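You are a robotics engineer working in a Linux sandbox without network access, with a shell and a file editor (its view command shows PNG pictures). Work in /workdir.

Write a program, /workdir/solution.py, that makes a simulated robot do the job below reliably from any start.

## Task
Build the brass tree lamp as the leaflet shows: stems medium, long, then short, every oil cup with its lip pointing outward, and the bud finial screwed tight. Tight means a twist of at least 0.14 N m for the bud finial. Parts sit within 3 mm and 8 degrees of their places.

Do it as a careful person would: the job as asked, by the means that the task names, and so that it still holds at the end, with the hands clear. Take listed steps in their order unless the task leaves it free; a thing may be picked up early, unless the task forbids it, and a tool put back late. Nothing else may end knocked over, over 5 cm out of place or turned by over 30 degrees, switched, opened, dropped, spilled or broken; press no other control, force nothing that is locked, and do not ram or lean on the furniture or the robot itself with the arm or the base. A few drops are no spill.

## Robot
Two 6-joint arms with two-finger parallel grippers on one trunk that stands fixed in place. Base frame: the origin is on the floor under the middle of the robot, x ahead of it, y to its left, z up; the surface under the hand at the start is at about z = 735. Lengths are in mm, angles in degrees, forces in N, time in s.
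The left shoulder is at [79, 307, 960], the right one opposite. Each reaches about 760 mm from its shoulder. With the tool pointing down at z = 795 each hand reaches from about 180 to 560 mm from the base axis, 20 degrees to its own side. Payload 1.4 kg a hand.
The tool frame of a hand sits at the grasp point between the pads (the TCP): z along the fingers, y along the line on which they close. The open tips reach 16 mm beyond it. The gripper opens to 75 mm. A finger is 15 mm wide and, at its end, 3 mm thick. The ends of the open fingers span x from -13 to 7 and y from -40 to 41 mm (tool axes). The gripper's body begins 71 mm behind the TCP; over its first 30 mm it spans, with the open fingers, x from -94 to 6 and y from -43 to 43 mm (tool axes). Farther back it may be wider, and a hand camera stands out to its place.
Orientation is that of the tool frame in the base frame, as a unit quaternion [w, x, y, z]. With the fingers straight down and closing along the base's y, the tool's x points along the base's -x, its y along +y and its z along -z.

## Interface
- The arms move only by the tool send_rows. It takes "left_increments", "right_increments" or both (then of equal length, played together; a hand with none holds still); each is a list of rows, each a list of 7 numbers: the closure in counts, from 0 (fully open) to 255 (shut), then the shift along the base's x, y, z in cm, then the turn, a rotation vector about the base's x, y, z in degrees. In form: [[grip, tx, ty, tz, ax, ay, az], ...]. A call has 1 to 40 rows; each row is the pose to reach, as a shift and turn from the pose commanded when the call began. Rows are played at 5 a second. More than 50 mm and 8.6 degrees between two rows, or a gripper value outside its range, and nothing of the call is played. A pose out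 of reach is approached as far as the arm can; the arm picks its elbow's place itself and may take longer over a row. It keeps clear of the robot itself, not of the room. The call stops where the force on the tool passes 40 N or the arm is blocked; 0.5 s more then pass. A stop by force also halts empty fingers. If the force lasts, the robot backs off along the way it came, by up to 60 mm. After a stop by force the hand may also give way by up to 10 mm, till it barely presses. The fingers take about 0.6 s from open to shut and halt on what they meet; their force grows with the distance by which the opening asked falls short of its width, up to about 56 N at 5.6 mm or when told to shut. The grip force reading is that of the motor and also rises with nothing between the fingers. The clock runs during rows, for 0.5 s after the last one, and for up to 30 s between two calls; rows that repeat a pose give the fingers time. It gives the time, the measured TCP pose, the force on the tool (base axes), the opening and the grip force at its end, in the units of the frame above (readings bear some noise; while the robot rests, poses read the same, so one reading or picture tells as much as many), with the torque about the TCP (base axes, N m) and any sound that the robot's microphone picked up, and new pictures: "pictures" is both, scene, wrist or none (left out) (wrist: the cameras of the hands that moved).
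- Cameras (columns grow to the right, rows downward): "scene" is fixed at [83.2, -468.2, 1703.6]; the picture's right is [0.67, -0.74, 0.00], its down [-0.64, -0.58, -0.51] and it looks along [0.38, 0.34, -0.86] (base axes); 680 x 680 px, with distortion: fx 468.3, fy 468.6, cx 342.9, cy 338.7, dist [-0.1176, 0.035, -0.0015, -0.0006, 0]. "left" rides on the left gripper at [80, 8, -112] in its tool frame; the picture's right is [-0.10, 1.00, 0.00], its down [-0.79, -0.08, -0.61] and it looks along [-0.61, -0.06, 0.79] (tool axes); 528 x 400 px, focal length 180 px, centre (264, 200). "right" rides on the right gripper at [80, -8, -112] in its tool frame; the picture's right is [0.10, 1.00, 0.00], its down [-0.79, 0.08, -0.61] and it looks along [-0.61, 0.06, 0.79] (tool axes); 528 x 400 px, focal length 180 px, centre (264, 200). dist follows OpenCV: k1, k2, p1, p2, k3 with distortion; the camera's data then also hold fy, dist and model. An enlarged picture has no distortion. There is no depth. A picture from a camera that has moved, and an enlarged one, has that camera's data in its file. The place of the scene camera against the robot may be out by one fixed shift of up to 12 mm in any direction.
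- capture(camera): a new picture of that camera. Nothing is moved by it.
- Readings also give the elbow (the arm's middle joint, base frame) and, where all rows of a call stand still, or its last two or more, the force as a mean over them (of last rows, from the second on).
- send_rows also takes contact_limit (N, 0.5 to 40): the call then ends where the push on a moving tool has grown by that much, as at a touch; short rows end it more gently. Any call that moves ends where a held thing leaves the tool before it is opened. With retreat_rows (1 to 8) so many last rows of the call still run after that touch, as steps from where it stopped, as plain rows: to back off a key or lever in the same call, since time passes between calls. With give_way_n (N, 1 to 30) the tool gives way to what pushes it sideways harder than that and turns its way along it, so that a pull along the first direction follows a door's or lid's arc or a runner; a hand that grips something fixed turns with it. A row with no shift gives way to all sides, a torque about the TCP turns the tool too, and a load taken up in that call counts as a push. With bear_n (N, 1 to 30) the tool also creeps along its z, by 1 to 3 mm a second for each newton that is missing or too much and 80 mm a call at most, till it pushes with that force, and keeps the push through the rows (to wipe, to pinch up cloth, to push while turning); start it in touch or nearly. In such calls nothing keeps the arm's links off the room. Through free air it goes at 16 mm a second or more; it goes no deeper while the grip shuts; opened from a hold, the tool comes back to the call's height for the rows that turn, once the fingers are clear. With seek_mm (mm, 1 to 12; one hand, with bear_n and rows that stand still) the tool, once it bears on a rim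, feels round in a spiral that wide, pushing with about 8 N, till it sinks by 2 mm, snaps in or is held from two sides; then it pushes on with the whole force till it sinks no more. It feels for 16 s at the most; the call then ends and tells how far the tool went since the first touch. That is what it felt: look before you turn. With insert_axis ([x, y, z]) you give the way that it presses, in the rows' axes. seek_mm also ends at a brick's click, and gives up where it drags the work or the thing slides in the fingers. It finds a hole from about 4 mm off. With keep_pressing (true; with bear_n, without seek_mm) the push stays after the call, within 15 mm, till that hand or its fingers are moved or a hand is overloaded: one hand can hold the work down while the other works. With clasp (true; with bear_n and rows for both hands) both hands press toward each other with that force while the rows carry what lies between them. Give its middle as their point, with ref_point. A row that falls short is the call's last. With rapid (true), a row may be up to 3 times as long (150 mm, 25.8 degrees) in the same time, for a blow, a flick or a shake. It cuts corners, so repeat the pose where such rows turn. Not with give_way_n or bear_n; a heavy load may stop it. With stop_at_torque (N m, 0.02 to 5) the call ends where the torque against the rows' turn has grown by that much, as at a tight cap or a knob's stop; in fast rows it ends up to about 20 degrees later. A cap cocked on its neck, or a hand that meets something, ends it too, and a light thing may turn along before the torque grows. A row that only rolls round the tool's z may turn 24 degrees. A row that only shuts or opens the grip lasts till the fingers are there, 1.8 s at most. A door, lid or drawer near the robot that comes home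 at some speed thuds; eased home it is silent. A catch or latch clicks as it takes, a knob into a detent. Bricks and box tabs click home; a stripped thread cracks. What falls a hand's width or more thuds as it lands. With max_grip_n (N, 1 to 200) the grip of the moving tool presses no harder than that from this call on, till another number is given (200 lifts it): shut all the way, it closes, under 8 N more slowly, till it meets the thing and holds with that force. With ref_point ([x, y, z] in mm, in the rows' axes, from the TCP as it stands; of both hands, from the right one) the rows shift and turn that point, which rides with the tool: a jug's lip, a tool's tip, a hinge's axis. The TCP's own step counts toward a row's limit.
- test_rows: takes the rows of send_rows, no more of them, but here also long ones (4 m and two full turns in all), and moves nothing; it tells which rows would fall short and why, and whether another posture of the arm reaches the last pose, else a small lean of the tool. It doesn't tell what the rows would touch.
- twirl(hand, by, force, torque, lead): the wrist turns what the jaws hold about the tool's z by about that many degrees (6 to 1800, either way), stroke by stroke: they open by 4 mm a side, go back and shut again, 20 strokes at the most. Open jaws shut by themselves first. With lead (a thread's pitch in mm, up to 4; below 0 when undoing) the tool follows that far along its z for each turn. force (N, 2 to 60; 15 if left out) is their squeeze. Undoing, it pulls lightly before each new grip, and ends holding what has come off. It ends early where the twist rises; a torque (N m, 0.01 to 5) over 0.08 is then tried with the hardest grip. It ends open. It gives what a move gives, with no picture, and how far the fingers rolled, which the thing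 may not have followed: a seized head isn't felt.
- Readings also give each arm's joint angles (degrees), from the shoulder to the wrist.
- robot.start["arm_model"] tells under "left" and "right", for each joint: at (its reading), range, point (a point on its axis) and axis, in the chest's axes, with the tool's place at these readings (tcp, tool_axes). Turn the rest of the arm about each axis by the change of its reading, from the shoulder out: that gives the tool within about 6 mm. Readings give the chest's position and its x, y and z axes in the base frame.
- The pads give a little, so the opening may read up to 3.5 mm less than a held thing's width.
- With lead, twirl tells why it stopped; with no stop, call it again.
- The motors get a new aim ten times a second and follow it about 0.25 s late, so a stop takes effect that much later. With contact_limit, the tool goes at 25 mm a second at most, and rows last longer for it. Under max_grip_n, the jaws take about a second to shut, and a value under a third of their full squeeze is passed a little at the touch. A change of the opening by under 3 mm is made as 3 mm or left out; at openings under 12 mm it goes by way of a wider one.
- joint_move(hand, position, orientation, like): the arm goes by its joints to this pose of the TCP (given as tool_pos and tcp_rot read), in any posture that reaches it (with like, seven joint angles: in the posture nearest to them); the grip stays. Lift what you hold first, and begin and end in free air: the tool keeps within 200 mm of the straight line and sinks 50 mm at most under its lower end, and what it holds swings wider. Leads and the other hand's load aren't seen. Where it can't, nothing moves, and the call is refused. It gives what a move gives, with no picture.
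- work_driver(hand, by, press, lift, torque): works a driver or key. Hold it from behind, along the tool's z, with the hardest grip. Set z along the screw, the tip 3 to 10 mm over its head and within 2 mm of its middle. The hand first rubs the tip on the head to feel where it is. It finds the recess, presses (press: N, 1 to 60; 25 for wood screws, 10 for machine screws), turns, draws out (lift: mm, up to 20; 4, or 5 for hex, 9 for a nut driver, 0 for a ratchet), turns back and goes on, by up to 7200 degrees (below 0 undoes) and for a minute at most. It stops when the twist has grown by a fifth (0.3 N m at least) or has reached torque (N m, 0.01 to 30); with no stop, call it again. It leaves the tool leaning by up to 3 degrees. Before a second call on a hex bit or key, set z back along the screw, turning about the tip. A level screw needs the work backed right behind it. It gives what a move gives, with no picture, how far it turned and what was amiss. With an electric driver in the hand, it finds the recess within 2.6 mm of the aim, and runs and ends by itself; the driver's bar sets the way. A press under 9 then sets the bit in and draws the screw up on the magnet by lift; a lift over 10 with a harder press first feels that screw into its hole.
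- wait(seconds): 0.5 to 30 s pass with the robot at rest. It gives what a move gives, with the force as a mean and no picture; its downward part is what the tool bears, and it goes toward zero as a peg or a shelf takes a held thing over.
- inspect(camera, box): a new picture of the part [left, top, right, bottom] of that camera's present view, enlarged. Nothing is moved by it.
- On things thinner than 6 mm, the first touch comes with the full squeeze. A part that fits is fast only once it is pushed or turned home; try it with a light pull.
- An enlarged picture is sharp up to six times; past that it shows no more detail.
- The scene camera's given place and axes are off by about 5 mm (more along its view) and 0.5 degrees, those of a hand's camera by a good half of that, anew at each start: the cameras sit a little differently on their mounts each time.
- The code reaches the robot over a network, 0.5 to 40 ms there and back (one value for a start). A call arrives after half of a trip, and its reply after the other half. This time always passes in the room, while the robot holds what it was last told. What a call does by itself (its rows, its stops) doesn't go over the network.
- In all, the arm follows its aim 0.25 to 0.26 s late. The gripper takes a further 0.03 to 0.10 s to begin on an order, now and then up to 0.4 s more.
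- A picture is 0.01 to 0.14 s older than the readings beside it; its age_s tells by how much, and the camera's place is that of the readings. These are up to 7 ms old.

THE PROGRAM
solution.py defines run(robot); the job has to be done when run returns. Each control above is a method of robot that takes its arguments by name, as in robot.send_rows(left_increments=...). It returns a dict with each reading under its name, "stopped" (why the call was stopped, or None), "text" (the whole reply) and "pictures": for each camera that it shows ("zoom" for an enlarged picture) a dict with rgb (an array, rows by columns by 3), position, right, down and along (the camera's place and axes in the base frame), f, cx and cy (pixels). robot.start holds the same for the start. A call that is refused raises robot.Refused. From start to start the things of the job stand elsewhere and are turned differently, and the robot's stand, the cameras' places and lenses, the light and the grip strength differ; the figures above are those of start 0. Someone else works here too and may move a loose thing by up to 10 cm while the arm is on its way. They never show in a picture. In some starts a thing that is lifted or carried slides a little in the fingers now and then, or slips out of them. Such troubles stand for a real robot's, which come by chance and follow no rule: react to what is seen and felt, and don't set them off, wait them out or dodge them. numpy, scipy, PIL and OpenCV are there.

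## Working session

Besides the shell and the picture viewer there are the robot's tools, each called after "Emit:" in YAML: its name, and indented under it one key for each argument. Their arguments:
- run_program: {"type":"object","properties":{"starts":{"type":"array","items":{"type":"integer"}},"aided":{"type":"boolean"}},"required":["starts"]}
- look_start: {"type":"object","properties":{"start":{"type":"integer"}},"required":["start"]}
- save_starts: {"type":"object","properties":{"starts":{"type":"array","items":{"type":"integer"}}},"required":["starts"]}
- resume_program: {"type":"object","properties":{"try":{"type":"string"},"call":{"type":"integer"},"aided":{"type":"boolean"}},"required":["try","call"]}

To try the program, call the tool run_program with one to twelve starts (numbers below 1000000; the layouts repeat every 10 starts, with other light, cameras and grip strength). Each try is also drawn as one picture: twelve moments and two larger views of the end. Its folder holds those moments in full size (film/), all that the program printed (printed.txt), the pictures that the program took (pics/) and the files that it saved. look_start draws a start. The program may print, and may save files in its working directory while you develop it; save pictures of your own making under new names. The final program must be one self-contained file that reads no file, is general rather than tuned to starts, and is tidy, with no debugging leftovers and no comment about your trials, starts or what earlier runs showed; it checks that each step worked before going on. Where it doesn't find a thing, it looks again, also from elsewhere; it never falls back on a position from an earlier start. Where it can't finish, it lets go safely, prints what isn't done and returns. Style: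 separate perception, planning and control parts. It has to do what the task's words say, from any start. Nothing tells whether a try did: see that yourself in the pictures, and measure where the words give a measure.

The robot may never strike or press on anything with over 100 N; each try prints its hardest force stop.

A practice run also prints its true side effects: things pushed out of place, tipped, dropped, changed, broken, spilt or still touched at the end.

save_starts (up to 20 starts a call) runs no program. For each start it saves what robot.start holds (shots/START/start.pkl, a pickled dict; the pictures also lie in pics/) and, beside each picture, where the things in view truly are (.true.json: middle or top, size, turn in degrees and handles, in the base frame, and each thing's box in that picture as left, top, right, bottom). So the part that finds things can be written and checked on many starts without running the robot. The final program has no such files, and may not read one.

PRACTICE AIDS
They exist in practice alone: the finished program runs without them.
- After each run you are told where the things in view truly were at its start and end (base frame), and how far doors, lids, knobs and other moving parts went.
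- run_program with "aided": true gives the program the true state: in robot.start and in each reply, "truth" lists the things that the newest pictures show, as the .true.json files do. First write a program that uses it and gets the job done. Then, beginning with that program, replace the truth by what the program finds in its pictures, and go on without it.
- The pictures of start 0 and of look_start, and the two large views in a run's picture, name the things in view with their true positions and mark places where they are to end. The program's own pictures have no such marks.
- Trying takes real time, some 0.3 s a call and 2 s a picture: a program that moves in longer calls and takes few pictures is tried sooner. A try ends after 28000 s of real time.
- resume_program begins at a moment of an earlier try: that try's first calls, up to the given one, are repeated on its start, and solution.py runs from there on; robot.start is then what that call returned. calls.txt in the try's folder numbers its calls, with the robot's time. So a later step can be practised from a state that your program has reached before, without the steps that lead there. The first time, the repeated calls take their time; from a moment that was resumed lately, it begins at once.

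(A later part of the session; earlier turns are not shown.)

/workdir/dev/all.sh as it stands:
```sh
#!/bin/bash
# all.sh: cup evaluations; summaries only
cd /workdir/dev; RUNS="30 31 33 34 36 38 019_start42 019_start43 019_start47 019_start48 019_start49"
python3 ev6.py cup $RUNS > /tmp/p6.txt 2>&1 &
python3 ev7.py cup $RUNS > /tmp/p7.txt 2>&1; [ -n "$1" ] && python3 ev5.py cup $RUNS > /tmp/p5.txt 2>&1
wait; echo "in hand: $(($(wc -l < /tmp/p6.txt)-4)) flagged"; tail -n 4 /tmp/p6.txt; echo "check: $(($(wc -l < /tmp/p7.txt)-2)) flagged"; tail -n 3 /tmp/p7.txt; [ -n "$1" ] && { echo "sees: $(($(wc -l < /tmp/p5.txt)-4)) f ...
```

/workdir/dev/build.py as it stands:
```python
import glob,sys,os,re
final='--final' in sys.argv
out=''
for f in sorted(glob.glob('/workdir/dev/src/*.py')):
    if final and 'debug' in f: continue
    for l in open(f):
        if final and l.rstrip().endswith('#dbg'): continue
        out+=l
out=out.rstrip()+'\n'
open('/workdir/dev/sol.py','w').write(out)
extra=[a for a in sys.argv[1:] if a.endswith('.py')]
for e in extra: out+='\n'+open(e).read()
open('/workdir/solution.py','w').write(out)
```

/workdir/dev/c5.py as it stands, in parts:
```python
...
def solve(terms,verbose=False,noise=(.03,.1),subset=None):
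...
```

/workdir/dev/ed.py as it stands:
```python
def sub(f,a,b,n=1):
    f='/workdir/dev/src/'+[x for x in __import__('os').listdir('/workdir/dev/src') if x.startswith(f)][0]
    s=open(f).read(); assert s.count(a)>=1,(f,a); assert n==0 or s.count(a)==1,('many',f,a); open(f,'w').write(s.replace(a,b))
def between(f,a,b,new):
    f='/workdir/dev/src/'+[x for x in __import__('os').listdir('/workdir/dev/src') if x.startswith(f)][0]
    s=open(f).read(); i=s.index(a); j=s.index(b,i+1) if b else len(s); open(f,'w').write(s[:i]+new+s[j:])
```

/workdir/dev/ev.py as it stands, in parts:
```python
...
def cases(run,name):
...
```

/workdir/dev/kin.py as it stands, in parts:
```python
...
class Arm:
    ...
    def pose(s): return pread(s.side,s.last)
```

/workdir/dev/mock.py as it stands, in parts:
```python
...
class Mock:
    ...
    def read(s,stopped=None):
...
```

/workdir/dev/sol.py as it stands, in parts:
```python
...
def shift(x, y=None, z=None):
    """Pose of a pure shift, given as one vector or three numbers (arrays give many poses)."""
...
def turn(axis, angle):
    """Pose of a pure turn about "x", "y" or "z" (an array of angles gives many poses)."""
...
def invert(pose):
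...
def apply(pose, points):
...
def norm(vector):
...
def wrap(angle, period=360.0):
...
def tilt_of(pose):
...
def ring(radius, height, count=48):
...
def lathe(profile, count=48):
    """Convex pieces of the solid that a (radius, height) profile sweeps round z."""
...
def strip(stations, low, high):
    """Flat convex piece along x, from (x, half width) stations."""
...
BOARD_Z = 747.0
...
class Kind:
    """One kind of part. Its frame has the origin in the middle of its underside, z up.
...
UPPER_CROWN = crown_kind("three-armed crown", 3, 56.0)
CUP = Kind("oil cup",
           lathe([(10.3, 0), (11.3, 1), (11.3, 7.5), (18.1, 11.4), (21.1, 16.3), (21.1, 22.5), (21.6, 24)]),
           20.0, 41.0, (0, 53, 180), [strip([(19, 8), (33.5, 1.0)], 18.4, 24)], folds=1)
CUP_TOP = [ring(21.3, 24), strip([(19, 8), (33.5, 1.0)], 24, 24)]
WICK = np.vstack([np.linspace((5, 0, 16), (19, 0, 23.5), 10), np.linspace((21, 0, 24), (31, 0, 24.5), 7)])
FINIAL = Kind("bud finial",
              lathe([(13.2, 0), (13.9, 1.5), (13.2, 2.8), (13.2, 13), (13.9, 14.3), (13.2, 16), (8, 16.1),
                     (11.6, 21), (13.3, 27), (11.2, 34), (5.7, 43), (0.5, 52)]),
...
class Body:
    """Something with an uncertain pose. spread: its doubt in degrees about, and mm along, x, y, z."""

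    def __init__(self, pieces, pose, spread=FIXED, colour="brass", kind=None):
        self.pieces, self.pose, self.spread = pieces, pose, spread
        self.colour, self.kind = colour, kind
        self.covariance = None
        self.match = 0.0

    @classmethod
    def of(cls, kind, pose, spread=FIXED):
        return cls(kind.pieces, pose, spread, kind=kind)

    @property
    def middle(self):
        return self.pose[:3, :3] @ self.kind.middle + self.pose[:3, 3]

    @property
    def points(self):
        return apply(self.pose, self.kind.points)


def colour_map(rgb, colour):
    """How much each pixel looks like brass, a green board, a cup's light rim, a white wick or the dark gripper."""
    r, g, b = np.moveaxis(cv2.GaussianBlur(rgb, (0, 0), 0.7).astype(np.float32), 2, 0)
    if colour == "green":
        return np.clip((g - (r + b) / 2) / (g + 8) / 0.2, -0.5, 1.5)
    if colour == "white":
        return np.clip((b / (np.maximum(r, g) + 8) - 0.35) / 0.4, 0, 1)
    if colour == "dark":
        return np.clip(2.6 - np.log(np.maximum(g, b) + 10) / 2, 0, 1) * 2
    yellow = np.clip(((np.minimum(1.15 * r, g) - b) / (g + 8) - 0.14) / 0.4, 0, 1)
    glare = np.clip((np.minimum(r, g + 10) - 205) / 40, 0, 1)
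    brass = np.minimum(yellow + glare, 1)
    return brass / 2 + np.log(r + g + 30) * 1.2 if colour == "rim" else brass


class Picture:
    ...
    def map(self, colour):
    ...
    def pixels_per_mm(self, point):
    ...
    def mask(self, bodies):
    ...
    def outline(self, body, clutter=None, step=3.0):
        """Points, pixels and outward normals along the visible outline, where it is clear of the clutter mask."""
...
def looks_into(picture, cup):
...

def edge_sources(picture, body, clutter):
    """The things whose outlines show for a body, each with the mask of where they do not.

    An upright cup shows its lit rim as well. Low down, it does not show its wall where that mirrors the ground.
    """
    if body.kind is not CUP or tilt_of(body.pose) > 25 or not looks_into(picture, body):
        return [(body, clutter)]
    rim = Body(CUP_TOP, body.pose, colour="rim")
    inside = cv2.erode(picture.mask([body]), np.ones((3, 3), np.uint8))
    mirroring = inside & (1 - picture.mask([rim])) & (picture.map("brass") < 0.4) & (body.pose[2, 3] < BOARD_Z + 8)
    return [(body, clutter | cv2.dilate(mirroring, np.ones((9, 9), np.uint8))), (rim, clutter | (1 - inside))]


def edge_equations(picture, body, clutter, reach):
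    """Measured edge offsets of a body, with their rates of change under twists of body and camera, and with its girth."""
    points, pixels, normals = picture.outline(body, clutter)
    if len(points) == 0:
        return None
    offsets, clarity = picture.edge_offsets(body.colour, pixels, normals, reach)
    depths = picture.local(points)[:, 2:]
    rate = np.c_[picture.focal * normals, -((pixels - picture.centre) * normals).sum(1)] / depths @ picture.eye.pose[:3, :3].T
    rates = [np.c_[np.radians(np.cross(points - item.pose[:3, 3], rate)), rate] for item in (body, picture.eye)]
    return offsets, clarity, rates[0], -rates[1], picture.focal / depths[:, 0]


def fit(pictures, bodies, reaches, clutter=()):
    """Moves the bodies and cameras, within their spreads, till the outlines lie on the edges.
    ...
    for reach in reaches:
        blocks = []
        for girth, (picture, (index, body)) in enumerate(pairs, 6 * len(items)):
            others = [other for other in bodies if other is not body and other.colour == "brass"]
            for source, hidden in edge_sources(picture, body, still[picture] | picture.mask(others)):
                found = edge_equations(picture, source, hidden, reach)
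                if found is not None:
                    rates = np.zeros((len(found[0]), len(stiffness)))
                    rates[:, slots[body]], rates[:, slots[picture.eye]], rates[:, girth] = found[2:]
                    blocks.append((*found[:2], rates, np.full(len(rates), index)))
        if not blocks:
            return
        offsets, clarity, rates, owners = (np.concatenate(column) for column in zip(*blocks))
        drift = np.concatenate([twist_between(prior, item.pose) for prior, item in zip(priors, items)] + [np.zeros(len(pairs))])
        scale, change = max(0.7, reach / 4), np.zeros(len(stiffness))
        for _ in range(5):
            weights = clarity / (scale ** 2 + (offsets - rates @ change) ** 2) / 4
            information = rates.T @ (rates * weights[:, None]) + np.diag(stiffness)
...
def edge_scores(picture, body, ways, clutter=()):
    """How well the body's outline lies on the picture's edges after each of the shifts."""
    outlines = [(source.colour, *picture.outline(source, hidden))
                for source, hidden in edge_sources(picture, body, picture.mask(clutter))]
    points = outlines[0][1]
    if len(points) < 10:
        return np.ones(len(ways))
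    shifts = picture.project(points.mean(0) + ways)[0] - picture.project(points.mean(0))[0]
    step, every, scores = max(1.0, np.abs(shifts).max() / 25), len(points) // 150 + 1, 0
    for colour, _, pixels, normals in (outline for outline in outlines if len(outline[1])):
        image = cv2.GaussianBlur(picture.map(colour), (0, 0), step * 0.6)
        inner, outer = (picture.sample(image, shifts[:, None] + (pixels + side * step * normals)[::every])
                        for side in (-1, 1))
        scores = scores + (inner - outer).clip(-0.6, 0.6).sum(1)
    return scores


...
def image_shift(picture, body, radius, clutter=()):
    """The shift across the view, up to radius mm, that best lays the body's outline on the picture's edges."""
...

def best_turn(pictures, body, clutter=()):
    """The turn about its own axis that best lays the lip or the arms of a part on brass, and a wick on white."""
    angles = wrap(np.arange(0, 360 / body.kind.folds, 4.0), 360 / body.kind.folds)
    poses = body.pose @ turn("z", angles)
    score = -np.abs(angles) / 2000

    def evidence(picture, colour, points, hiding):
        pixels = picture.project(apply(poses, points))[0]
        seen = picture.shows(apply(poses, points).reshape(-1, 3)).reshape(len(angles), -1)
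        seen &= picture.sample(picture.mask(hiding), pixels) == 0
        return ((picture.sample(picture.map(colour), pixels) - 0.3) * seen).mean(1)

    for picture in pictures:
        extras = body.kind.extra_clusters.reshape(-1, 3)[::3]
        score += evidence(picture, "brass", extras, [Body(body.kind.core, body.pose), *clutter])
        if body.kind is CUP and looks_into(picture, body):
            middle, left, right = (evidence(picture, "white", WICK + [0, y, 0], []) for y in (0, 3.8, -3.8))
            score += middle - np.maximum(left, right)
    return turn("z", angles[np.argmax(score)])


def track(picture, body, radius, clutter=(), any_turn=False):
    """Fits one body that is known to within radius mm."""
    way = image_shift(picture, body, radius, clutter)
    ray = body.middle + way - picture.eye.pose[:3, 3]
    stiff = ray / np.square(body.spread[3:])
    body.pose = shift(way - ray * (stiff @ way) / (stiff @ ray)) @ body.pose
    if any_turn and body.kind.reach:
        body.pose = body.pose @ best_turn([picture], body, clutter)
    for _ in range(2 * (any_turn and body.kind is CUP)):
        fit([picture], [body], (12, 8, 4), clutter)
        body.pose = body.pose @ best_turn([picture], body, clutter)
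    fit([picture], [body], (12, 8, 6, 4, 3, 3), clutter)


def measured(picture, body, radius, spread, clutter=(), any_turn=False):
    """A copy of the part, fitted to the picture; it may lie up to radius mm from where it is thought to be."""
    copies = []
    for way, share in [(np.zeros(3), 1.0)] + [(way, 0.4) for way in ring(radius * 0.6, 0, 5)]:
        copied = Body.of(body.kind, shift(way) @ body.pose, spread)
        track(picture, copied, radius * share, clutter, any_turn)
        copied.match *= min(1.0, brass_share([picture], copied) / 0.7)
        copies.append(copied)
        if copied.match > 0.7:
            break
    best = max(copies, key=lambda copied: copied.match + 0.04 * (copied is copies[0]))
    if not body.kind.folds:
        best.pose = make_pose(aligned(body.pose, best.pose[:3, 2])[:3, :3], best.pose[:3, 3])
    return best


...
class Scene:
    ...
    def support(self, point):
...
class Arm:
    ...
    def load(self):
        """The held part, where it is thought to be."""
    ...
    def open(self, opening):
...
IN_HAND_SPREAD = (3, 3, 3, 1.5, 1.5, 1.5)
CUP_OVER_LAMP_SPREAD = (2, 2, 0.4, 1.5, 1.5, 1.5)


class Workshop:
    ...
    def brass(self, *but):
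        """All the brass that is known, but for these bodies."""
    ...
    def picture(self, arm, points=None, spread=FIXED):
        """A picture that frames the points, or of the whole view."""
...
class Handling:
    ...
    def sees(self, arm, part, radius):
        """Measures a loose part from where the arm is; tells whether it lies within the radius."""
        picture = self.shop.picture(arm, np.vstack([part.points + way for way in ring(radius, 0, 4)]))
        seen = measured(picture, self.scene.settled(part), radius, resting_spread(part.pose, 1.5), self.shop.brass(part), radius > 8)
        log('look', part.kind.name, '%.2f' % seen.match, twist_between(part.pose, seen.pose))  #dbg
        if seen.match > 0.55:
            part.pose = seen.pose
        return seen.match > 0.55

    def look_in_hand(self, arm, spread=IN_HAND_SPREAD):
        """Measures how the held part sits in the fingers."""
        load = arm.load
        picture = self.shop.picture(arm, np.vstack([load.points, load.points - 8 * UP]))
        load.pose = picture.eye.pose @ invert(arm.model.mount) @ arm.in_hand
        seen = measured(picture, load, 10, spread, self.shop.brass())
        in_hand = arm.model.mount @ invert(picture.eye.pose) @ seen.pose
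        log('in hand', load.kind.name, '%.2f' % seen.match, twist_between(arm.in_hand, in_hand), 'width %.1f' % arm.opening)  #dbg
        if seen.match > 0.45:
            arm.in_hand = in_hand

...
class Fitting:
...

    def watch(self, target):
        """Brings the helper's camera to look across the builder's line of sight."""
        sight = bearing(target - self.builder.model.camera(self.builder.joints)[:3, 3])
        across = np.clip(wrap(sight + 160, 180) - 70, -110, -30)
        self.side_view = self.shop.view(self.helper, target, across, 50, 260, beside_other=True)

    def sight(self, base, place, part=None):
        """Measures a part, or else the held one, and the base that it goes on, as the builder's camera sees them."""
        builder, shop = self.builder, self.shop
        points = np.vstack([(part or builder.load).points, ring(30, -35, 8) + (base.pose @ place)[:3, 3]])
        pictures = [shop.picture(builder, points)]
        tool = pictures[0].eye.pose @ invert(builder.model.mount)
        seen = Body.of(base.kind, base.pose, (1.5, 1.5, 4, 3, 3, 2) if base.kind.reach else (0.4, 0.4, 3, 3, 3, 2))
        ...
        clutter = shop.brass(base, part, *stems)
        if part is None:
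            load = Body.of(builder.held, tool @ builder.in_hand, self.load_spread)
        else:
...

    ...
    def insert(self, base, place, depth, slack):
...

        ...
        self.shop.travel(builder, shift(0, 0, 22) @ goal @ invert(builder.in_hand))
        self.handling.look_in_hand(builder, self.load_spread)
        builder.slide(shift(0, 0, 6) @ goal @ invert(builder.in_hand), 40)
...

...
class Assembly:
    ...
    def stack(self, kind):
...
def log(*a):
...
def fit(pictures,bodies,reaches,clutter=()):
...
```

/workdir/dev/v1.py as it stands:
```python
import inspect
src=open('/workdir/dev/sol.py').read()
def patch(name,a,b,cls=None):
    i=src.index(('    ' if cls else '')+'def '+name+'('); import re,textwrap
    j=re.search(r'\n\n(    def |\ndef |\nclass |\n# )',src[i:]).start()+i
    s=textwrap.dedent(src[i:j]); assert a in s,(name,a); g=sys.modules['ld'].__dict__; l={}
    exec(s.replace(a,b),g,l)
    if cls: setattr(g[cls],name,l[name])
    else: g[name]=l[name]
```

```bash
cd /workdir/dev; cp -r src /tmp/src_before_wick; cat > e42.py <<'E'
from ed import *
sub('b_','''WICK = np.vstack([np.linspace((5, 0, 16), (19, 0, 23.5), 10), np.linspace((21, 0, 24), (31, 0, 24.5), 7)])
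''','''CUP_MOUTH, CUP_FLOOR = [ring(19.4, 24)], [ring(19.4, 20)]
WICK_BENDS = np.array([(4, 0, 15.5), (12, 0, 17.5), (19.5, 0, 25.3), (32, 0, 26)])
WICK_LINE = np.vstack([np.linspace(a, b, 7)[1:] for a, b in zip(WICK_BENDS, WICK_BENDS[1:])])
WICK = [np.vstack([apply(turn("y", 90.0), ring(1.65, 0, 8)) + end for end in ends]) for ends in zip(WICK_BENDS, WICK_BENDS[1:])]
''')
sub('c_','''WICK + [0, y, 0]''','''WICK_LINE + [0, y, 0]''')
sub('c_','''    return brass / 2 + np.log(r + g + 30) * 1.2 if colour == "rim" else brass
''','''    lit = brass / 2 + np.log(r + g + 30) * 1.2
    return {"brass": brass, "rim": lit, "mouth": -lit}[colour]
''')
between('c_','def edge_sources(','def edge_equations(','''def edge_sources(picture, body, clutter):
    """The things whose outlines show for a body, each with the mask of where they do not.

    An upright cup shows its lit rim as well, and from near by its dark mouth and its wick, whatever is behind it.
    Low down, it does not show its wall where that mirrors the ground.
    """
    if body.kind is not CUP or tilt_of(body.pose) > 25 or not looks_into(picture, body):
        return [(body, clutter)]
    rim, mouth, floor, wick = (Body(pieces, body.pose, colour=colour) for pieces, colour
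                               in ((CUP_TOP, "rim"), (CUP_MOUTH, "mouth"), (CUP_FLOOR, None), (WICK, "white")))
    inside = cv2.erode(picture.mask([body]), np.ones((3, 3), np.uint8))
    mirroring = inside & (1 - picture.mask([rim])) & (picture.map("brass") < 0.4) & (body.pose[2, 3] < BOARD_Z + 8)
    wall = body, clutter | cv2.dilate(mirroring, np.ones((9, 9), np.uint8))
    if picture.pixels_per_mm(body.middle) < 2:
        return [wall, (rim, clutter | (1 - inside))]
    return [wall, (rim, 1 - inside), (mouth, picture.mask([floor, wick])), (wick, 1 - inside)]


''')
sub('c_','''    points = outlines[0][1]
''','''    points = np.vstack([outline[1] for outline in outlines])
''')
E
python3 e42.py; cd ..; python3 dev/build.py; time dev/all.sh 1
```

```text
in hand: 8 flagged
83 depth across z yaw match tilt baseyaw
mean [ 0.44 -0.12  2.11  0.52 67.9  -0.03 -0.11] 
sd [0.94 0.81 2.3  2.65 6.63 0.99 0.4 ] 
max [ 5.39  2.27 16.69 19.17 82.71  3.09  1.09]
check: 24 flagged
103 mean [-0.04 -0.32  2.8   0.19 -0.24  0.93 -1.   77.81] 
sd [ 1.31  0.83 19.92  1.09  0.94  0.96  5.02 13.21] 
yaw err pct [0.36 0.65 0.85 1.38 2.44]
sees: 14 flagged
table r 92 mean [-0.16  0.07  3.59 -0.08 87.74] sd [2.67 1.75 0.99 0.37 5.66]
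board r 120 mean [ 0.01 -0.04  4.85 -0.03 89.18] sd [2.13 1.96 1.13 0.46 3.78]
table l 14 mean [ 0.27  0.6   3.8  -0.15 90.76] sd [0.93 1.41 0.65 0.31 3.56]
board l 184 mean [-1.3   1.04  3.71 -0.24 88.85] sd [2.87 3.52 1.59 0.39 4.78]
real	3m2.906s
user	5m17.356s
sys	0m3.484s
```

```bash
cd /workdir/dev; grep -n "CENTRE" ev.py | head -3; cat > wk3.py <<'E'
"""refit cups from good starts; residual offsets by source"""
from ev5 import *
exec(os.environ.get('X',''),sys.modules['ld'].__dict__)
old=ld.measured; got=[]
ld.measured=lambda *a,**k:(got.append((a,old(*a,**k))),got[-1][1])[1]
Z=[]; O=[]
for run in sys.argv[1:]:
    for R,n,F,a,k in cases(run,'sees'):
        arm,part,radius=a
        if part.kind is not CUP or part.middle[2]>790 or tilt_of(part.pose)>10 or radius!=5: continue
        F.sees(*a,**k); (p,_,_,_,cl,_),b=got[-1]
        if b.match<.7: continue
        Z.append(b.pose[2,3]-F.scene.support(b.middle)); row=[]
        for s,h in ld.edge_sources(p,b,p.mask(cl)):
            e=ld.edge_equations(p,s,h,3); row.append(np.median((e[0]/e[4])[e[1]>.3]) if e and (e[1]>.3).sum()>5 else np.nan)
        O.append((row+[np.nan]*4)[:4])
print(len(Z),'z %.2f sd %.2f'%(np.mean(Z),np.std(Z)),'offsets',np.nanmean(O,0),np.nanstd(O,0))
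E
R="018_start31 018_start34 019_start42 019_start47 019_start48 019_start49"; python3 wk3.py $R 2>/dev/null & X="exec(open('v1.py').read());patch(edge_sources,'< 2:','< 200:')" python3 wk3.py $R 2>/dev/null; wait
```

```text
17:CENTRE={CUP:[5.7,0,13]}
29:            mine=W@(apply(load.pose,np.array([CENTRE.get(b.held,b.held.middle)]))[0]-seen.pose[:3,3])
82 z 3.39 sd 0.94 offsets [ 0.06  0.02 -0.08 -0.02] [0.04 0.06 0.05 0.09]
```

```bash
cd /workdir/dev; cat v1.py | head; cat > wk4.py <<'E'
from ev5 import *
exec(os.environ.get('X',''),sys.modules['ld'].__dict__)
old=ld.measured; got=[]
ld.measured=lambda *a,**k:(got.append((a,old(*a,**k))),got[-1][1])[1]
Z={}
for run in sys.argv[1:]:
    for R,n,F,a,k in cases(run,'sees'):
        arm,part,radius=a
        if part.middle[2]>790 or tilt_of(part.pose)>10: continue
        F.sees(*a,**k); (p,_,_,_,cl,_),b=got[-1]
        if b.match<.7: continue
        Z.setdefault((b.kind.name[-5:],radius),[]).append((b.pose[2,3]-F.scene.support(b.middle),norm(p.eye.pose[:3,3]-b.middle)))
for k in sorted(Z): print(k,len(Z[k]),np.mean(Z[k],0),np.std(Z[k],0))
E
R="018_start31 018_start34 019_start42 019_start47 019_start48 019_start49"; python3 wk4.py $R 2>&1 | tail -n 12
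```

```text
import inspect
src=open('/workdir/dev/sol.py').read()
def patch(name,a,b,cls=None):
    i=src.index(('    ' if cls else '')+'def '+name+'('); import re,textwrap
    j=re.search(r'\n\n(    def |\ndef |\nclass |\n# )',src[i:]).start()+i
    s=textwrap.dedent(src[i:j]); assert a in s,(name,a); g=sys.modules['ld'].__dict__; l={}
    exec(s.replace(a,b),g,l)
    if cls: setattr(g[cls],name,l[name])
    else: g[name]=l[name]
(' stem', 5) 17 [ -0.92 153.98] [1.17 6.27]
(' stem', 12) 3 [  0.09 196.05] [1.18 9.43]
(' stem', 15) 17 [ -0.65 177.64] [ 0.92 16.41]
('crown', 5) 12 [  1.46 155.63] [ 3.53 10.92]
('crown', 15) 12 [  1.63 180.31] [ 3.46 17.61]
('inial', 5) 2 [ -0.18 146.89] [0.98 0.21]
('l cup', 5) 82 [  3.39 179.07] [0.94 8.  ]
('l cup', 12) 44 [  5.39 213.78] [ 1.31 16.45]
('l cup', 15) 84 [  4.39 209.12] [ 1.19 12.35]
```

```bash
cd /workdir; python3 - <<'E'
import json,glob
S={}
for f in glob.glob('shots/*/pics/000_scene.true.json'):
    d=json.load(open(f)); d=d if isinstance(d,list) else next(v for v in d.values() if isinstance(v,list))
    for t in d:
        if t.get('tilt',0)<1 and ('cup' in t['name'] or 'stem' in t['name'] or 'crown' in t['name'] or 'finial' in t['name']): S.setdefault(t['name'],set()).add((tuple(t['size']),t['centre'][2]))
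for k,v in S.items(): print(k,sorted(v)[:4])
E
grep -n "SOCKET_FLOOR =\|SOCKET_RIM\b.*=\|COLLAR_HEIGHT.*=\|SOCKET_FLOOR,\? .*=" dev/src/b_models.py | head -4
```

```text
medium lamp stem [((38.0, 36.0, 44.0), 757.0), ((38.0, 36.0, 44.0), 769.0)]
four-armed crown [((145.0, 145.0, 24.0), 759.0)]
brass oil cup [((54.0, 41.0, 26.0), 760.0)]
long lamp stem [((32.0, 30.0, 60.0), 777.0)]
three-armed crown [((129.0, 116.0, 24.0), 759.0)]
short lamp stem [((33.0, 31.0, 28.0), 761.0)]
bud finial [((27.0, 27.0, 52.0), 773.0)]
11:COLLAR_HEIGHT = 40.0
13:SOCKET_FLOOR = 5.0
16:SOCKET_RIM = 11.0
```

```bash
cd /workdir/dev; cat > wk5.py <<'E'
from ev5 import *
old=ld.measured; got=[]
ld.measured=lambda *a,**k:(got.append((a,old(*a,**k))),got[-1][1])[1]
S=[]
for run in sys.argv[1:]:
    for name in('sees','look_in_hand'):
      for R,n,F,a,k in cases(run,name):
        if (a[1].kind if name=='sees' else a[0].held) is not CUP or len(a)==2: continue
        getattr(F,name)(*a,**k); (p,_,_,_,cl,*_),b=got[-1]
        if b.match<.7 or tilt_of(b.pose)>8 or (name=='sees' and (b.middle[2]>790 or a[2]!=5)): continue
        z0=F.scene.support(b.middle) if name=='sees' else np.nan
        for s,h in ld.edge_sources(p,b,p.mask(cl)):
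            e=ld.edge_equations(p,s,h,4)
            if e is None: continue
            pts,uv,nn=p.outline(s,h); L=apply(invert(b.pose),pts); rate=e[2][:,3:]@b.pose[:3,:3]; ok=e[1]>.5
            S.append((name,len(S) if s is b else S[-1][1],s.colour,L[ok],rate[ok],e[0][ok],e[2][ok],e[4][ok],b.pose[2,3]-z0))
pickle.dump(S,open('/tmp/wk5.pkl','wb'))
E
python3 wk5.py 018_start31 018_start33 018_start34 018_start38 019_start42 019_start43 019_start47 019_start48 019_start49 2>&1 | tail -n 3; cat > wk6.py <<'E'
from ld import *
import pickle
S=pickle.load(open('/tmp/wk5.pkl','rb')); ids=sorted({s[1] for s in S})
N=['scale','dH','r_foot','r_wall','r_rim','r_mouth','lipx','wick z','wick w','h_wall']
def J(s):
    _,_,c,L,rate,off,r6,ppm,_=s; r=norm(L[:,:2]); rad=(rate[:,:2]*L[:,:2]).sum(1)/r; z=L[:,2]; lip=(r>22.5)&(c!='white')
    cols=[rad*r/21.3,rate[:,2]*np.clip((z-7.5)/8.8,0,1),rad*(z<8)*(c=='brass'),rad*(z>=8)*(z<22)*~lip*(c=='brass'),0*z,rad*(c=='mouth'),rate[:,0]*lip*(r-21)/12,rate[:,2]*(c=='white'),ppm*(c=='white'),rate[:,2]*(z>8)*(z<17)*(c=='brass')]
    return np.stack(cols,1)
for use,lab in((('sees','look_in_hand'),'all'),(('sees',),'sees')):
  x=np.zeros(len(N)); res={}
  for it in range(6):
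    H=np.eye(len(N))*.5; g=np.zeros(len(N)); zs=[]
    for i in ids:
        G=[s for s in S if s[1]==i and s[0] in use]
        if not G: continue
        A=np.vstack([J(s) for s in G]); B=np.vstack([s[6] for s in G]); o=np.concatenate([s[5] for s in G]); w=1/(.7**2+res.get(i,o)**2)/8
        sees=G[0][0]=='sees'; Pi=np.diag(1/np.square([.5,.5,9,9,9,1.2] if sees else [3,3,9,9,9,9])); m=np.r_[0,0,0,0,0,-G[0][8]-.4 if sees else 0]
        K=np.linalg.inv(B.T@(B*w[:,None])+Pi); AB=A.T@(B*w[:,None]); gb=B.T@(w*o)+Pi@m
        H+=A.T@(A*w[:,None])-AB@K@AB.T; g+=A.T@(w*o)-AB@K@gb
        y=K@(gb-AB.T@x); res[i]=o-A@x-B@y
        if sees: zs.append(y[5]+G[0][8])
    x=np.linalg.solve(H,g)
  print(lab,dict(zip(N,x.round(2).tolist())),'sd',np.sqrt(np.diag(np.linalg.inv(H))),'z',np.mean(zs).round(2))
E
python3 wk6.py
```

```text
all {'scale': 0.34, 'dH': 1.41, 'r_foot': -0.52, 'r_wall': 0.19, 'r_rim': 0.0, 'r_mouth': -0.2, 'lipx': -0.46, 'wick z': -0.18, 'wick w': -0.03, 'h_wall': 0.61} sd [0.02 0.03 0.03 0.02 1.41 0.01 0.03 0.02 0.   0.03] z 0.01
sees {'scale': 0.44, 'dH': 1.02, 'r_foot': -0.13, 'r_wall': 0.14, 'r_rim': 0.0, 'r_mouth': -0.2, 'lipx': -0.47, 'wick z': -0.26, 'wick w': -0.02, 'h_wall': 0.21} sd [0.02 0.08 0.08 0.03 1.41 0.01 0.04 0.04 0.01 0.06] z -0.15
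```

```bash
cd /workdir/dev; grep -n "CROWN_YAW" src/*.py; cat > e43.py <<'E'
from ed import *
between('b_','CUP = Kind("oil cup"','WICK_LINE =','''CUP = Kind("oil cup",
           lathe([(10.1, 0), (11.1, 1), (11.1, 7.5), (18.6, 12.3), (21.65, 18), (21.65, 23.8), (22, 25.3)]),
           21.5, 41.0, (0, 53, 180), [strip([(19, 8), (33.6, 1.0)], 19.7, 25.3)], folds=1)
CUP_TOP = [ring(21.7, 25.3), strip([(19, 8), (33.6, 1.0)], 25.3, 25.3)]
CUP_MOUTH, CUP_FLOOR = [ring(19.55, 25.3)], [ring(19.55, 21.3)]
WICK_BENDS = np.array([(4, 0, 16.5), (12.2, 0, 18.6), (19.8, 0, 26.4), (32.5, 0, 27.1)])
''')
sub('c_','''                    rates[:, slots[body]], rates[:, slots[picture.eye]], rates[:, girth] = found[2:]
''','''                    rates[:, slots[body]], rates[:, slots[picture.eye]] = found[2:4]
                    rates[:, girth] = found[4] * (source is body)
''')
E
python3 e43.py; cd ..; python3 dev/build.py; cd dev; cat ev.py | sed -n 1,16p | cut -c1-200; python3 wk4.py 018_start31 018_start34 019_start42 019_start47 019_start48 019_start49 2>&1 | grep cup;  ./all.sh 1
```

```text
src/b_models.py:90:CROWN_YAW = {LOWER_CROWN: 45.0, UPPER_CROWN: 0.0}
src/d_planning.py:156:        return self.foot.pose @ shift(0, 0, height) @ turn("z", CROWN_YAW.get(kind, 0.0))
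"""ev.py [kindfilter] [run...]: errors of sight() against truth"""
from ld import *
from replay import Replay
import re
def load_case(f,R):
    class U(pickle.Unpickler):
        def persistent_load(s,i): return KINDS[i[1:]] if i[0]=='K' else R if i=='R' else globals()[i[1:]]
    n=int(re.findall(r'_(\d+)\.pkl',f)[0]); R.seek(n); obj,a,k=U(open(f,'rb')).load()
    for arm in obj.shop.arms: arm.reply=R.start
    return n,obj,a,k
def cases(run,name):
    R=Replay('/workdir/runs/'+run)
    for f in sorted(glob.glob(f'/workdir/cases/{run}/{name}_*.pkl'),key=lambda f:int(re.findall(r'_(\d+)\.pkl',f)[0])): yield (R,)+load_case(f,R)
def truth_of(R,kind,near,n=None):
    T=[t for t in R.start['truth'] if NAMES.get(t['name']) is kind]
    return min(T,key=lambda t:norm(np.array(t['centre'])-near),default=None)
('l cup', 5) 82 [  0.35 182.11] [1.04 7.99]
('l cup', 12) 44 [  1.14 217.95] [ 1.13 16.48]
('l cup', 15) 84 [  0.36 213.15] [ 1.17 12.38]
in hand: 12 flagged
83 depth across z yaw match tilt baseyaw
mean [ 0.71 -0.12  0.82  0.51 69.09  0.08 -0.1 ] 
sd [0.9  0.8  2.27 2.41 7.48 1.23 0.39] 
max [ 5.05  2.28 15.12 15.88 84.44  7.68  0.93]
check: 24 flagged
103 mean [ 0.03 -0.3   0.84  0.43 -0.16 -0.63 -0.98 78.77] 
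sd [ 1.01  0.87 22.55  1.13  0.96  0.88  5.03 12.82] 
yaw err pct [  0.34   0.63   0.91   1.51 123.86]
sees: 13 flagged
table r 133 mean [ 1.73  0.03  0.69  0.07 87.98] sd [2.59 1.76 1.01 0.69 8.21]
board r 80 mean [ 1.93  0.    0.87 -0.18 89.58] sd [1.98 2.04 0.87 0.41 4.65]
table l 42 mean [ 0.17  1.05  1.61 -0.26 91.13] sd [3.08 3.54 1.32 0.41 4.04]
board l 162 mean [ 0.69  1.12 -0.43 -0.21 89.66] sd [3.18 3.66 1.09 0.38 5.12]
```

```bash
cd /workdir/dev; head -n -3 /tmp/p7.txt | cut -c1-110; head -n -4 /tmp/p6.txt | cut -c1-130; head -n -4 /tmp/p5.txt | cut -c1-90
```

```text
30 440 side 0.83 0.98 [ 0.3 -0.3  6.5  2.  -0.7 -1. ] true lip 7 tilt 0 z 848.0 yaw -134
30 444      0.79 0.77 [-0.6 -0.9  7.4  1.6  0.  -0.9] true lip 7 tilt 0 z 848.0 yaw -134
30 446      0.84 0.83 [ 0.7 -0.5  6.6  1.8 -0.4 -1.4] true lip 7 tilt 0 z 848.0 yaw -134
30 448      0.83 0.88 [-0.1 -0.8  6.2  1.4 -0.5 -0.2] true lip 6 tilt 0 z 848.0 yaw -134
31 334 side 0.58 0.94 [  -0.    -1.2 -124.3    0.1   -0.6   -0.4] true lip -0 tilt 0 z 848.0 yaw 135
31 386 side 0.82 0.97 [ 0.5 -0.4  6.3  1.5 -0.2 -1. ] true lip 7 tilt 0 z 848.0 yaw -135
31 390      0.73 0.79 [-0.8 -1.5  5.6  0.6 -0.2 -2.1] true lip 6 tilt 0 z 848.0 yaw -135
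31 588 side 0.58 0.94 [-0.1 -0.1 13.   1.1 -1.2 -0.6] true lip 1 tilt 0 z 932.0 yaw 121
33 621 side 0.83 0.91 [ -0.   -0.  -10.6  -0.7  -0.5  -0.4] true lip -11 tilt 0 z 932.0 yaw -117
33 625      0.76 0.89 [ 0.8 -1.7 -9.8  1.1 -0.5 -3.1] true lip -10 tilt 0 z 932.0 yaw -117
33 627      0.87 0.90 [ 1.6  0.5 -9.8  0.3 -0.6 -1.8] true lip -10 tilt 0 z 932.0 yaw -117
33 629      0.79 0.92 [ -2.3  -1.4 -10.6  -0.8  -0.5   0.5] true lip -11 tilt 0 z 932.0 yaw -117
33 777      0.77 0.91 [ 0.5 -1.  -8.8  2.5 -0.9 -2.9] true lip -9 tilt 0 z 932.0 yaw -117
33 779      0.89 0.84 [ 3.1  2.6 -5.7  5.5 -2.6 -3. ] true lip -6 tilt 0 z 932.0 yaw -117
33 781      0.83 0.91 [-1.7 -0.7 -9.3  1.1 -1.2 -0.6] true lip -10 tilt 0 z 932.0 yaw -117
33 937      0.16 0.94 [ -2.   -5.8 146.   -1.6   3.4  -1.4] true lip -22 tilt 0 z 848.0 yaw -117
33 939      0.14 0.84 [  5.1   1.4 -47.4  -3.1   2.1  -0.6] true lip -21 tilt 0 z 848.0 yaw -117
33 941      0.11 0.95 [-6.   3.8 73.1 -5.  -2.8  4.1] true lip -21 tilt 0 z 848.0 yaw -117
38 631 side 0.55 0.95 [-0.2  0.4 81.8  0.9 -0.3 -0.2] true lip 2 tilt 0 z 932.0 yaw 124
47 670 side 0.79 0.95 [ 0.2  0.2  7.5 -0.4  0.6 -0.2] true lip 8 tilt 0 z 932.0 yaw 120
47 673      0.79 0.92 [-0.5 -1.   6.   1.2  1.5 -2.3] true lip 7 tilt 0 z 932.0 yaw 120
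47 675      0.63 0.92 [ 0.5 -1.3  6.5  0.7  2.1 -2.2] true lip 7 tilt 0 z 932.0 yaw 120
47 678      0.77 0.80 [-2.  -0.6  5.5  3.3  1.  -4.7] true lip 6 tilt 0 z 932.0 yaw 120
33 255 pick -2 l -1 l -0 s +2 s +2 s +2 | [ 1.9 -1.1 -2.5  1.2 59.   2.6  0.9]
33 324 pick +0 l +0 l -5 s -4 s -4 | [ 1.2  0.7  0.3 -3.8 63.4 -0.3  0. ]
33 750 pick +2 l +0 l +0 s +14 s +12 l +1 | [-0.2 -2.3 15.1 11.2 58.2  0.6  0.4]
33 879 pick +1 l +0 l -0 s +11 s +8 s +6 s +6 s +7 s +7 s +6 s +6 s +5 l +0 | [-5.1 -2.  14.   3.8 37.4  7.7  0.8]
42 213 pick +1 l -0 l +1 s -0 s +0 | [ 1.4 -1.6 -1.   1.  67.9 -0.4 -0.6]
43 159 pick +0 l +1 l +1 s +0 s +1 s +1 | [ 2.   0.5  0.4  1.6 70.1  1.6 -0.9]
43 213 pick +0 l -0 l -1 s -0 s -1 s -2 s -1 | [ 1.8 -1.5 -2.2 -0.6 62.2  3.5 -0.7]
43 270 pick +0 l -0 l +0 s +0 s -0 s -0 | [ 2.  -1.1  0.2 -0.  71.1  0.3 -0.4]
43 554 pick +0 l -0 l +0 s -0 s +0 s +0 s +0 | [ 2.   0.2  0.3  0.1 69.3  0.1  0.4]
47 647 pick -1 l +0 l -8 s -8 s -8 s -8 s -8 | [-0.5  1.2  1.  -7.7 55.   0.4 -0.1]
47 688 pick +22 l +16 l +17 s +17 s +16 l +14 | [ 0.8 -1.8 -0.8 15.9 38.4 -0.5  0.1]
48 290 pick +0 l +0 l +0 s +1 s +1 s +1 s +1 s +1 s +1 s +1 s +2 s +2 s +2 s +2 | [ 0.9  0.2  1.2  2.5 69.2 -1.  -0.3]
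30 264 l 5 0.00 [58.  40.3 -0.2] yaw 78 tilt 0/0
30 991 r 15 0.00 [ 12.8  57.1 -88.7] yaw -25 tilt 0/0
30 1376 r 15 0.01 [109.  -18.3 -99.5] yaw 144 tilt 0/0
30 1416 r 15 0.32 [ 18.   -7.8 -83.9] yaw 13 tilt 40/0
33 214 r 5 0.00 [-24.3  78.8   0.1] yaw 1 tilt 0/0
33 956 r 15 0.49 [-3.3 -0.9  1. ] yaw 0 tilt 0/42
33 958 r 5 0.27 [-6.5 -1.   1.5] yaw 0 tilt 0/42
33 1010 r 15 0.09 [2.2 1.9 0.7] yaw 7 tilt 0/0
38 379 l 5 0.00 [ 2.3 58.  -0.1] yaw -3 tilt 0/0
38 1009 r 15 0.00 [113.1 -57.4 -80.7] yaw -97 tilt 52/0
38 1261 r 15 0.48 [ 51.3  -7.2 -84.1] yaw -2 tilt 44/0
49 181 r 15 0.52 [-1.1  1.9  1.1] yaw 1 tilt 0/0
49 252 r 5 0.00 [-71.3 -23.5  -0.1] yaw -1 tilt 0/0
```

```bash
cd /workdir/dev; cat > e44.py <<'E'
from ed import *
sub('c_','''def best_turn(pictures, body, clutter=()):
    """The turn about its own axis that best lays the lip or the arms of a part on brass, and a wick on white."""
    angles = wrap(np.arange(0, 360 / body.kind.folds, 4.0), 360 / body.kind.folds)
''','''def best_turn(pictures, body, clutter=(), most=180.0):
    """The turn about its own axis that best lays the lip or the arms of a part on brass, and a wick on white."""
    angles = wrap(np.arange(0, 360 / body.kind.folds, 3.0), 360 / body.kind.folds)
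    angles = angles[np.abs(angles) <= most]
''')
between('c_','def track(','    copies = []','''def track(picture, body, radius, clutter, most_turn):
    """Fits one body that is known to within radius mm, and to within most_turn degrees about its axis."""
    way = image_shift(picture, body, radius, clutter)
    ray = body.middle + way - picture.eye.pose[:3, 3]
    stiff = ray / np.square(body.spread[3:])
    body.pose = shift(way - ray * (stiff @ way) / (stiff @ ray)) @ body.pose
    if most_turn and body.kind.reach:
        body.pose = body.pose @ best_turn([picture], body, clutter, most_turn)
    for _ in range(2 if most_turn and body.kind is CUP else 0):
        fit([picture], [body], (12, 8, 4), clutter)
        body.pose = body.pose @ best_turn([picture], body, clutter, most_turn)
    fit([picture], [body], (12, 8, 6, 4, 3, 3), clutter)


def measured(picture, body, radius, spread, clutter=(), most_turn=0):
    """A copy of the part, fitted to the picture; it may lie up to radius mm from where it is thought to be."""
''')
sub('c_','track(picture, copied, radius * share, clutter, any_turn)','track(picture, copied, radius * share, clutter, most_turn)')
sub('g_','''self.shop.brass(part), radius > 8)''','''self.shop.brass(part), 180 * (radius > 8))''')
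sub('g_','def look_in_hand(self, arm, spread=IN_HAND_SPREAD):','def look_in_hand(self, arm):')
sub('g_','seen = measured(picture, load, 10, spread, self.shop.brass())','seen = measured(picture, load, 10, IN_HAND_SPREAD, self.shop.brass(), 15 * (load.kind is CUP))')
between('g_','    @property\n    def load_spread','    def watch(','')
sub('g_','tool @ builder.in_hand, self.load_spread)','tool @ builder.in_hand, IN_HAND_SPREAD)')
sub('g_','look_in_hand(builder, self.load_spread)','look_in_hand(builder)')
sub('f_','CUP_OVER_LAMP_SPREAD = (2, 2, 0.4, 1.5, 1.5, 1.5)\n','')
E
python3 e44.py; cd ..; python3 dev/build.py; cd dev; python3 - <<'E'
import re
s=open('ev6.py').read()
s=re.sub(r"        if name=='look_in_hand' and len\(a\)==1.*\n","        if name=='look_in_hand': a=a[:1]\n",s); open('ev6.py','w').write(s)
E
./all.sh;  head -n -4 /tmp/p6.txt | cut -c1-130
```

```text
in hand: 9 flagged
83 depth across z yaw match tilt baseyaw
mean [ 0.79 -0.11  0.76  0.35 69.75  0.04 -0.1 ] 
sd [1.1  0.76 2.41 1.4  6.14 1.2  0.39] 
max [ 6.36  2.3  15.13 11.25 84.3   7.5   0.93]
check: 24 flagged
103 mean [ 0.02 -0.3   2.63  0.42 -0.16 -0.63 -0.98 78.67] 
sd [ 1.05  0.73 17.73  1.16  0.94  0.91  5.03 13.12] 
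yaw err pct [0.33 0.62 0.86 1.03 8.03]
33 255 pick -2 l -1 l -1 s -1 s -1 s -0 | [ 6.4 -1.  -6.7 -1.2 59.6 -0.1  0.9]
33 750 pick +2 l +0 l +0 s +14 s +12 l +1 | [-0.3 -2.3 15.1 11.2 58.3  0.6  0.4]
33 879 pick +1 l +0 l -0 s +11 s +8 s +6 s +6 s +3 s -0 s -0 s +1 s +0 l +1 | [-5.4 -1.5 14.3 -0.8 46.   7.5  0.8]
42 213 pick +1 l -0 l +1 s -0 s +0 | [ 1.3 -1.6 -1.   0.9 68.4 -0.3 -0.6]
43 159 pick +0 l +2 l +0 s -0 s +0 s +1 | [ 2.   0.5  0.4  1.6 70.6  1.6 -0.9]
43 213 pick +0 l +0 l +0 s -1 s -1 s -2 s -2 | [ 1.7 -1.4 -2.2 -1.1 61.8  3.6 -0.7]
43 270 pick +0 l -0 l +0 s +0 s -0 s -0 | [ 2.  -1.1  0.2  0.  71.2  0.2 -0.4]
43 554 pick +0 l -0 l +0 s -0 s +0 s +0 s +0 | [ 2.   0.2  0.2  0.2 69.1  0.1  0.3]
48 290 pick +0 l +1 l +1 s +1 s +1 s +1 s +1 s +1 s +0 s +2 s +2 s +2 s +2 s +2 | [ 1.   0.2  1.1  2.8 69.5 -1.2 -0.3]
```

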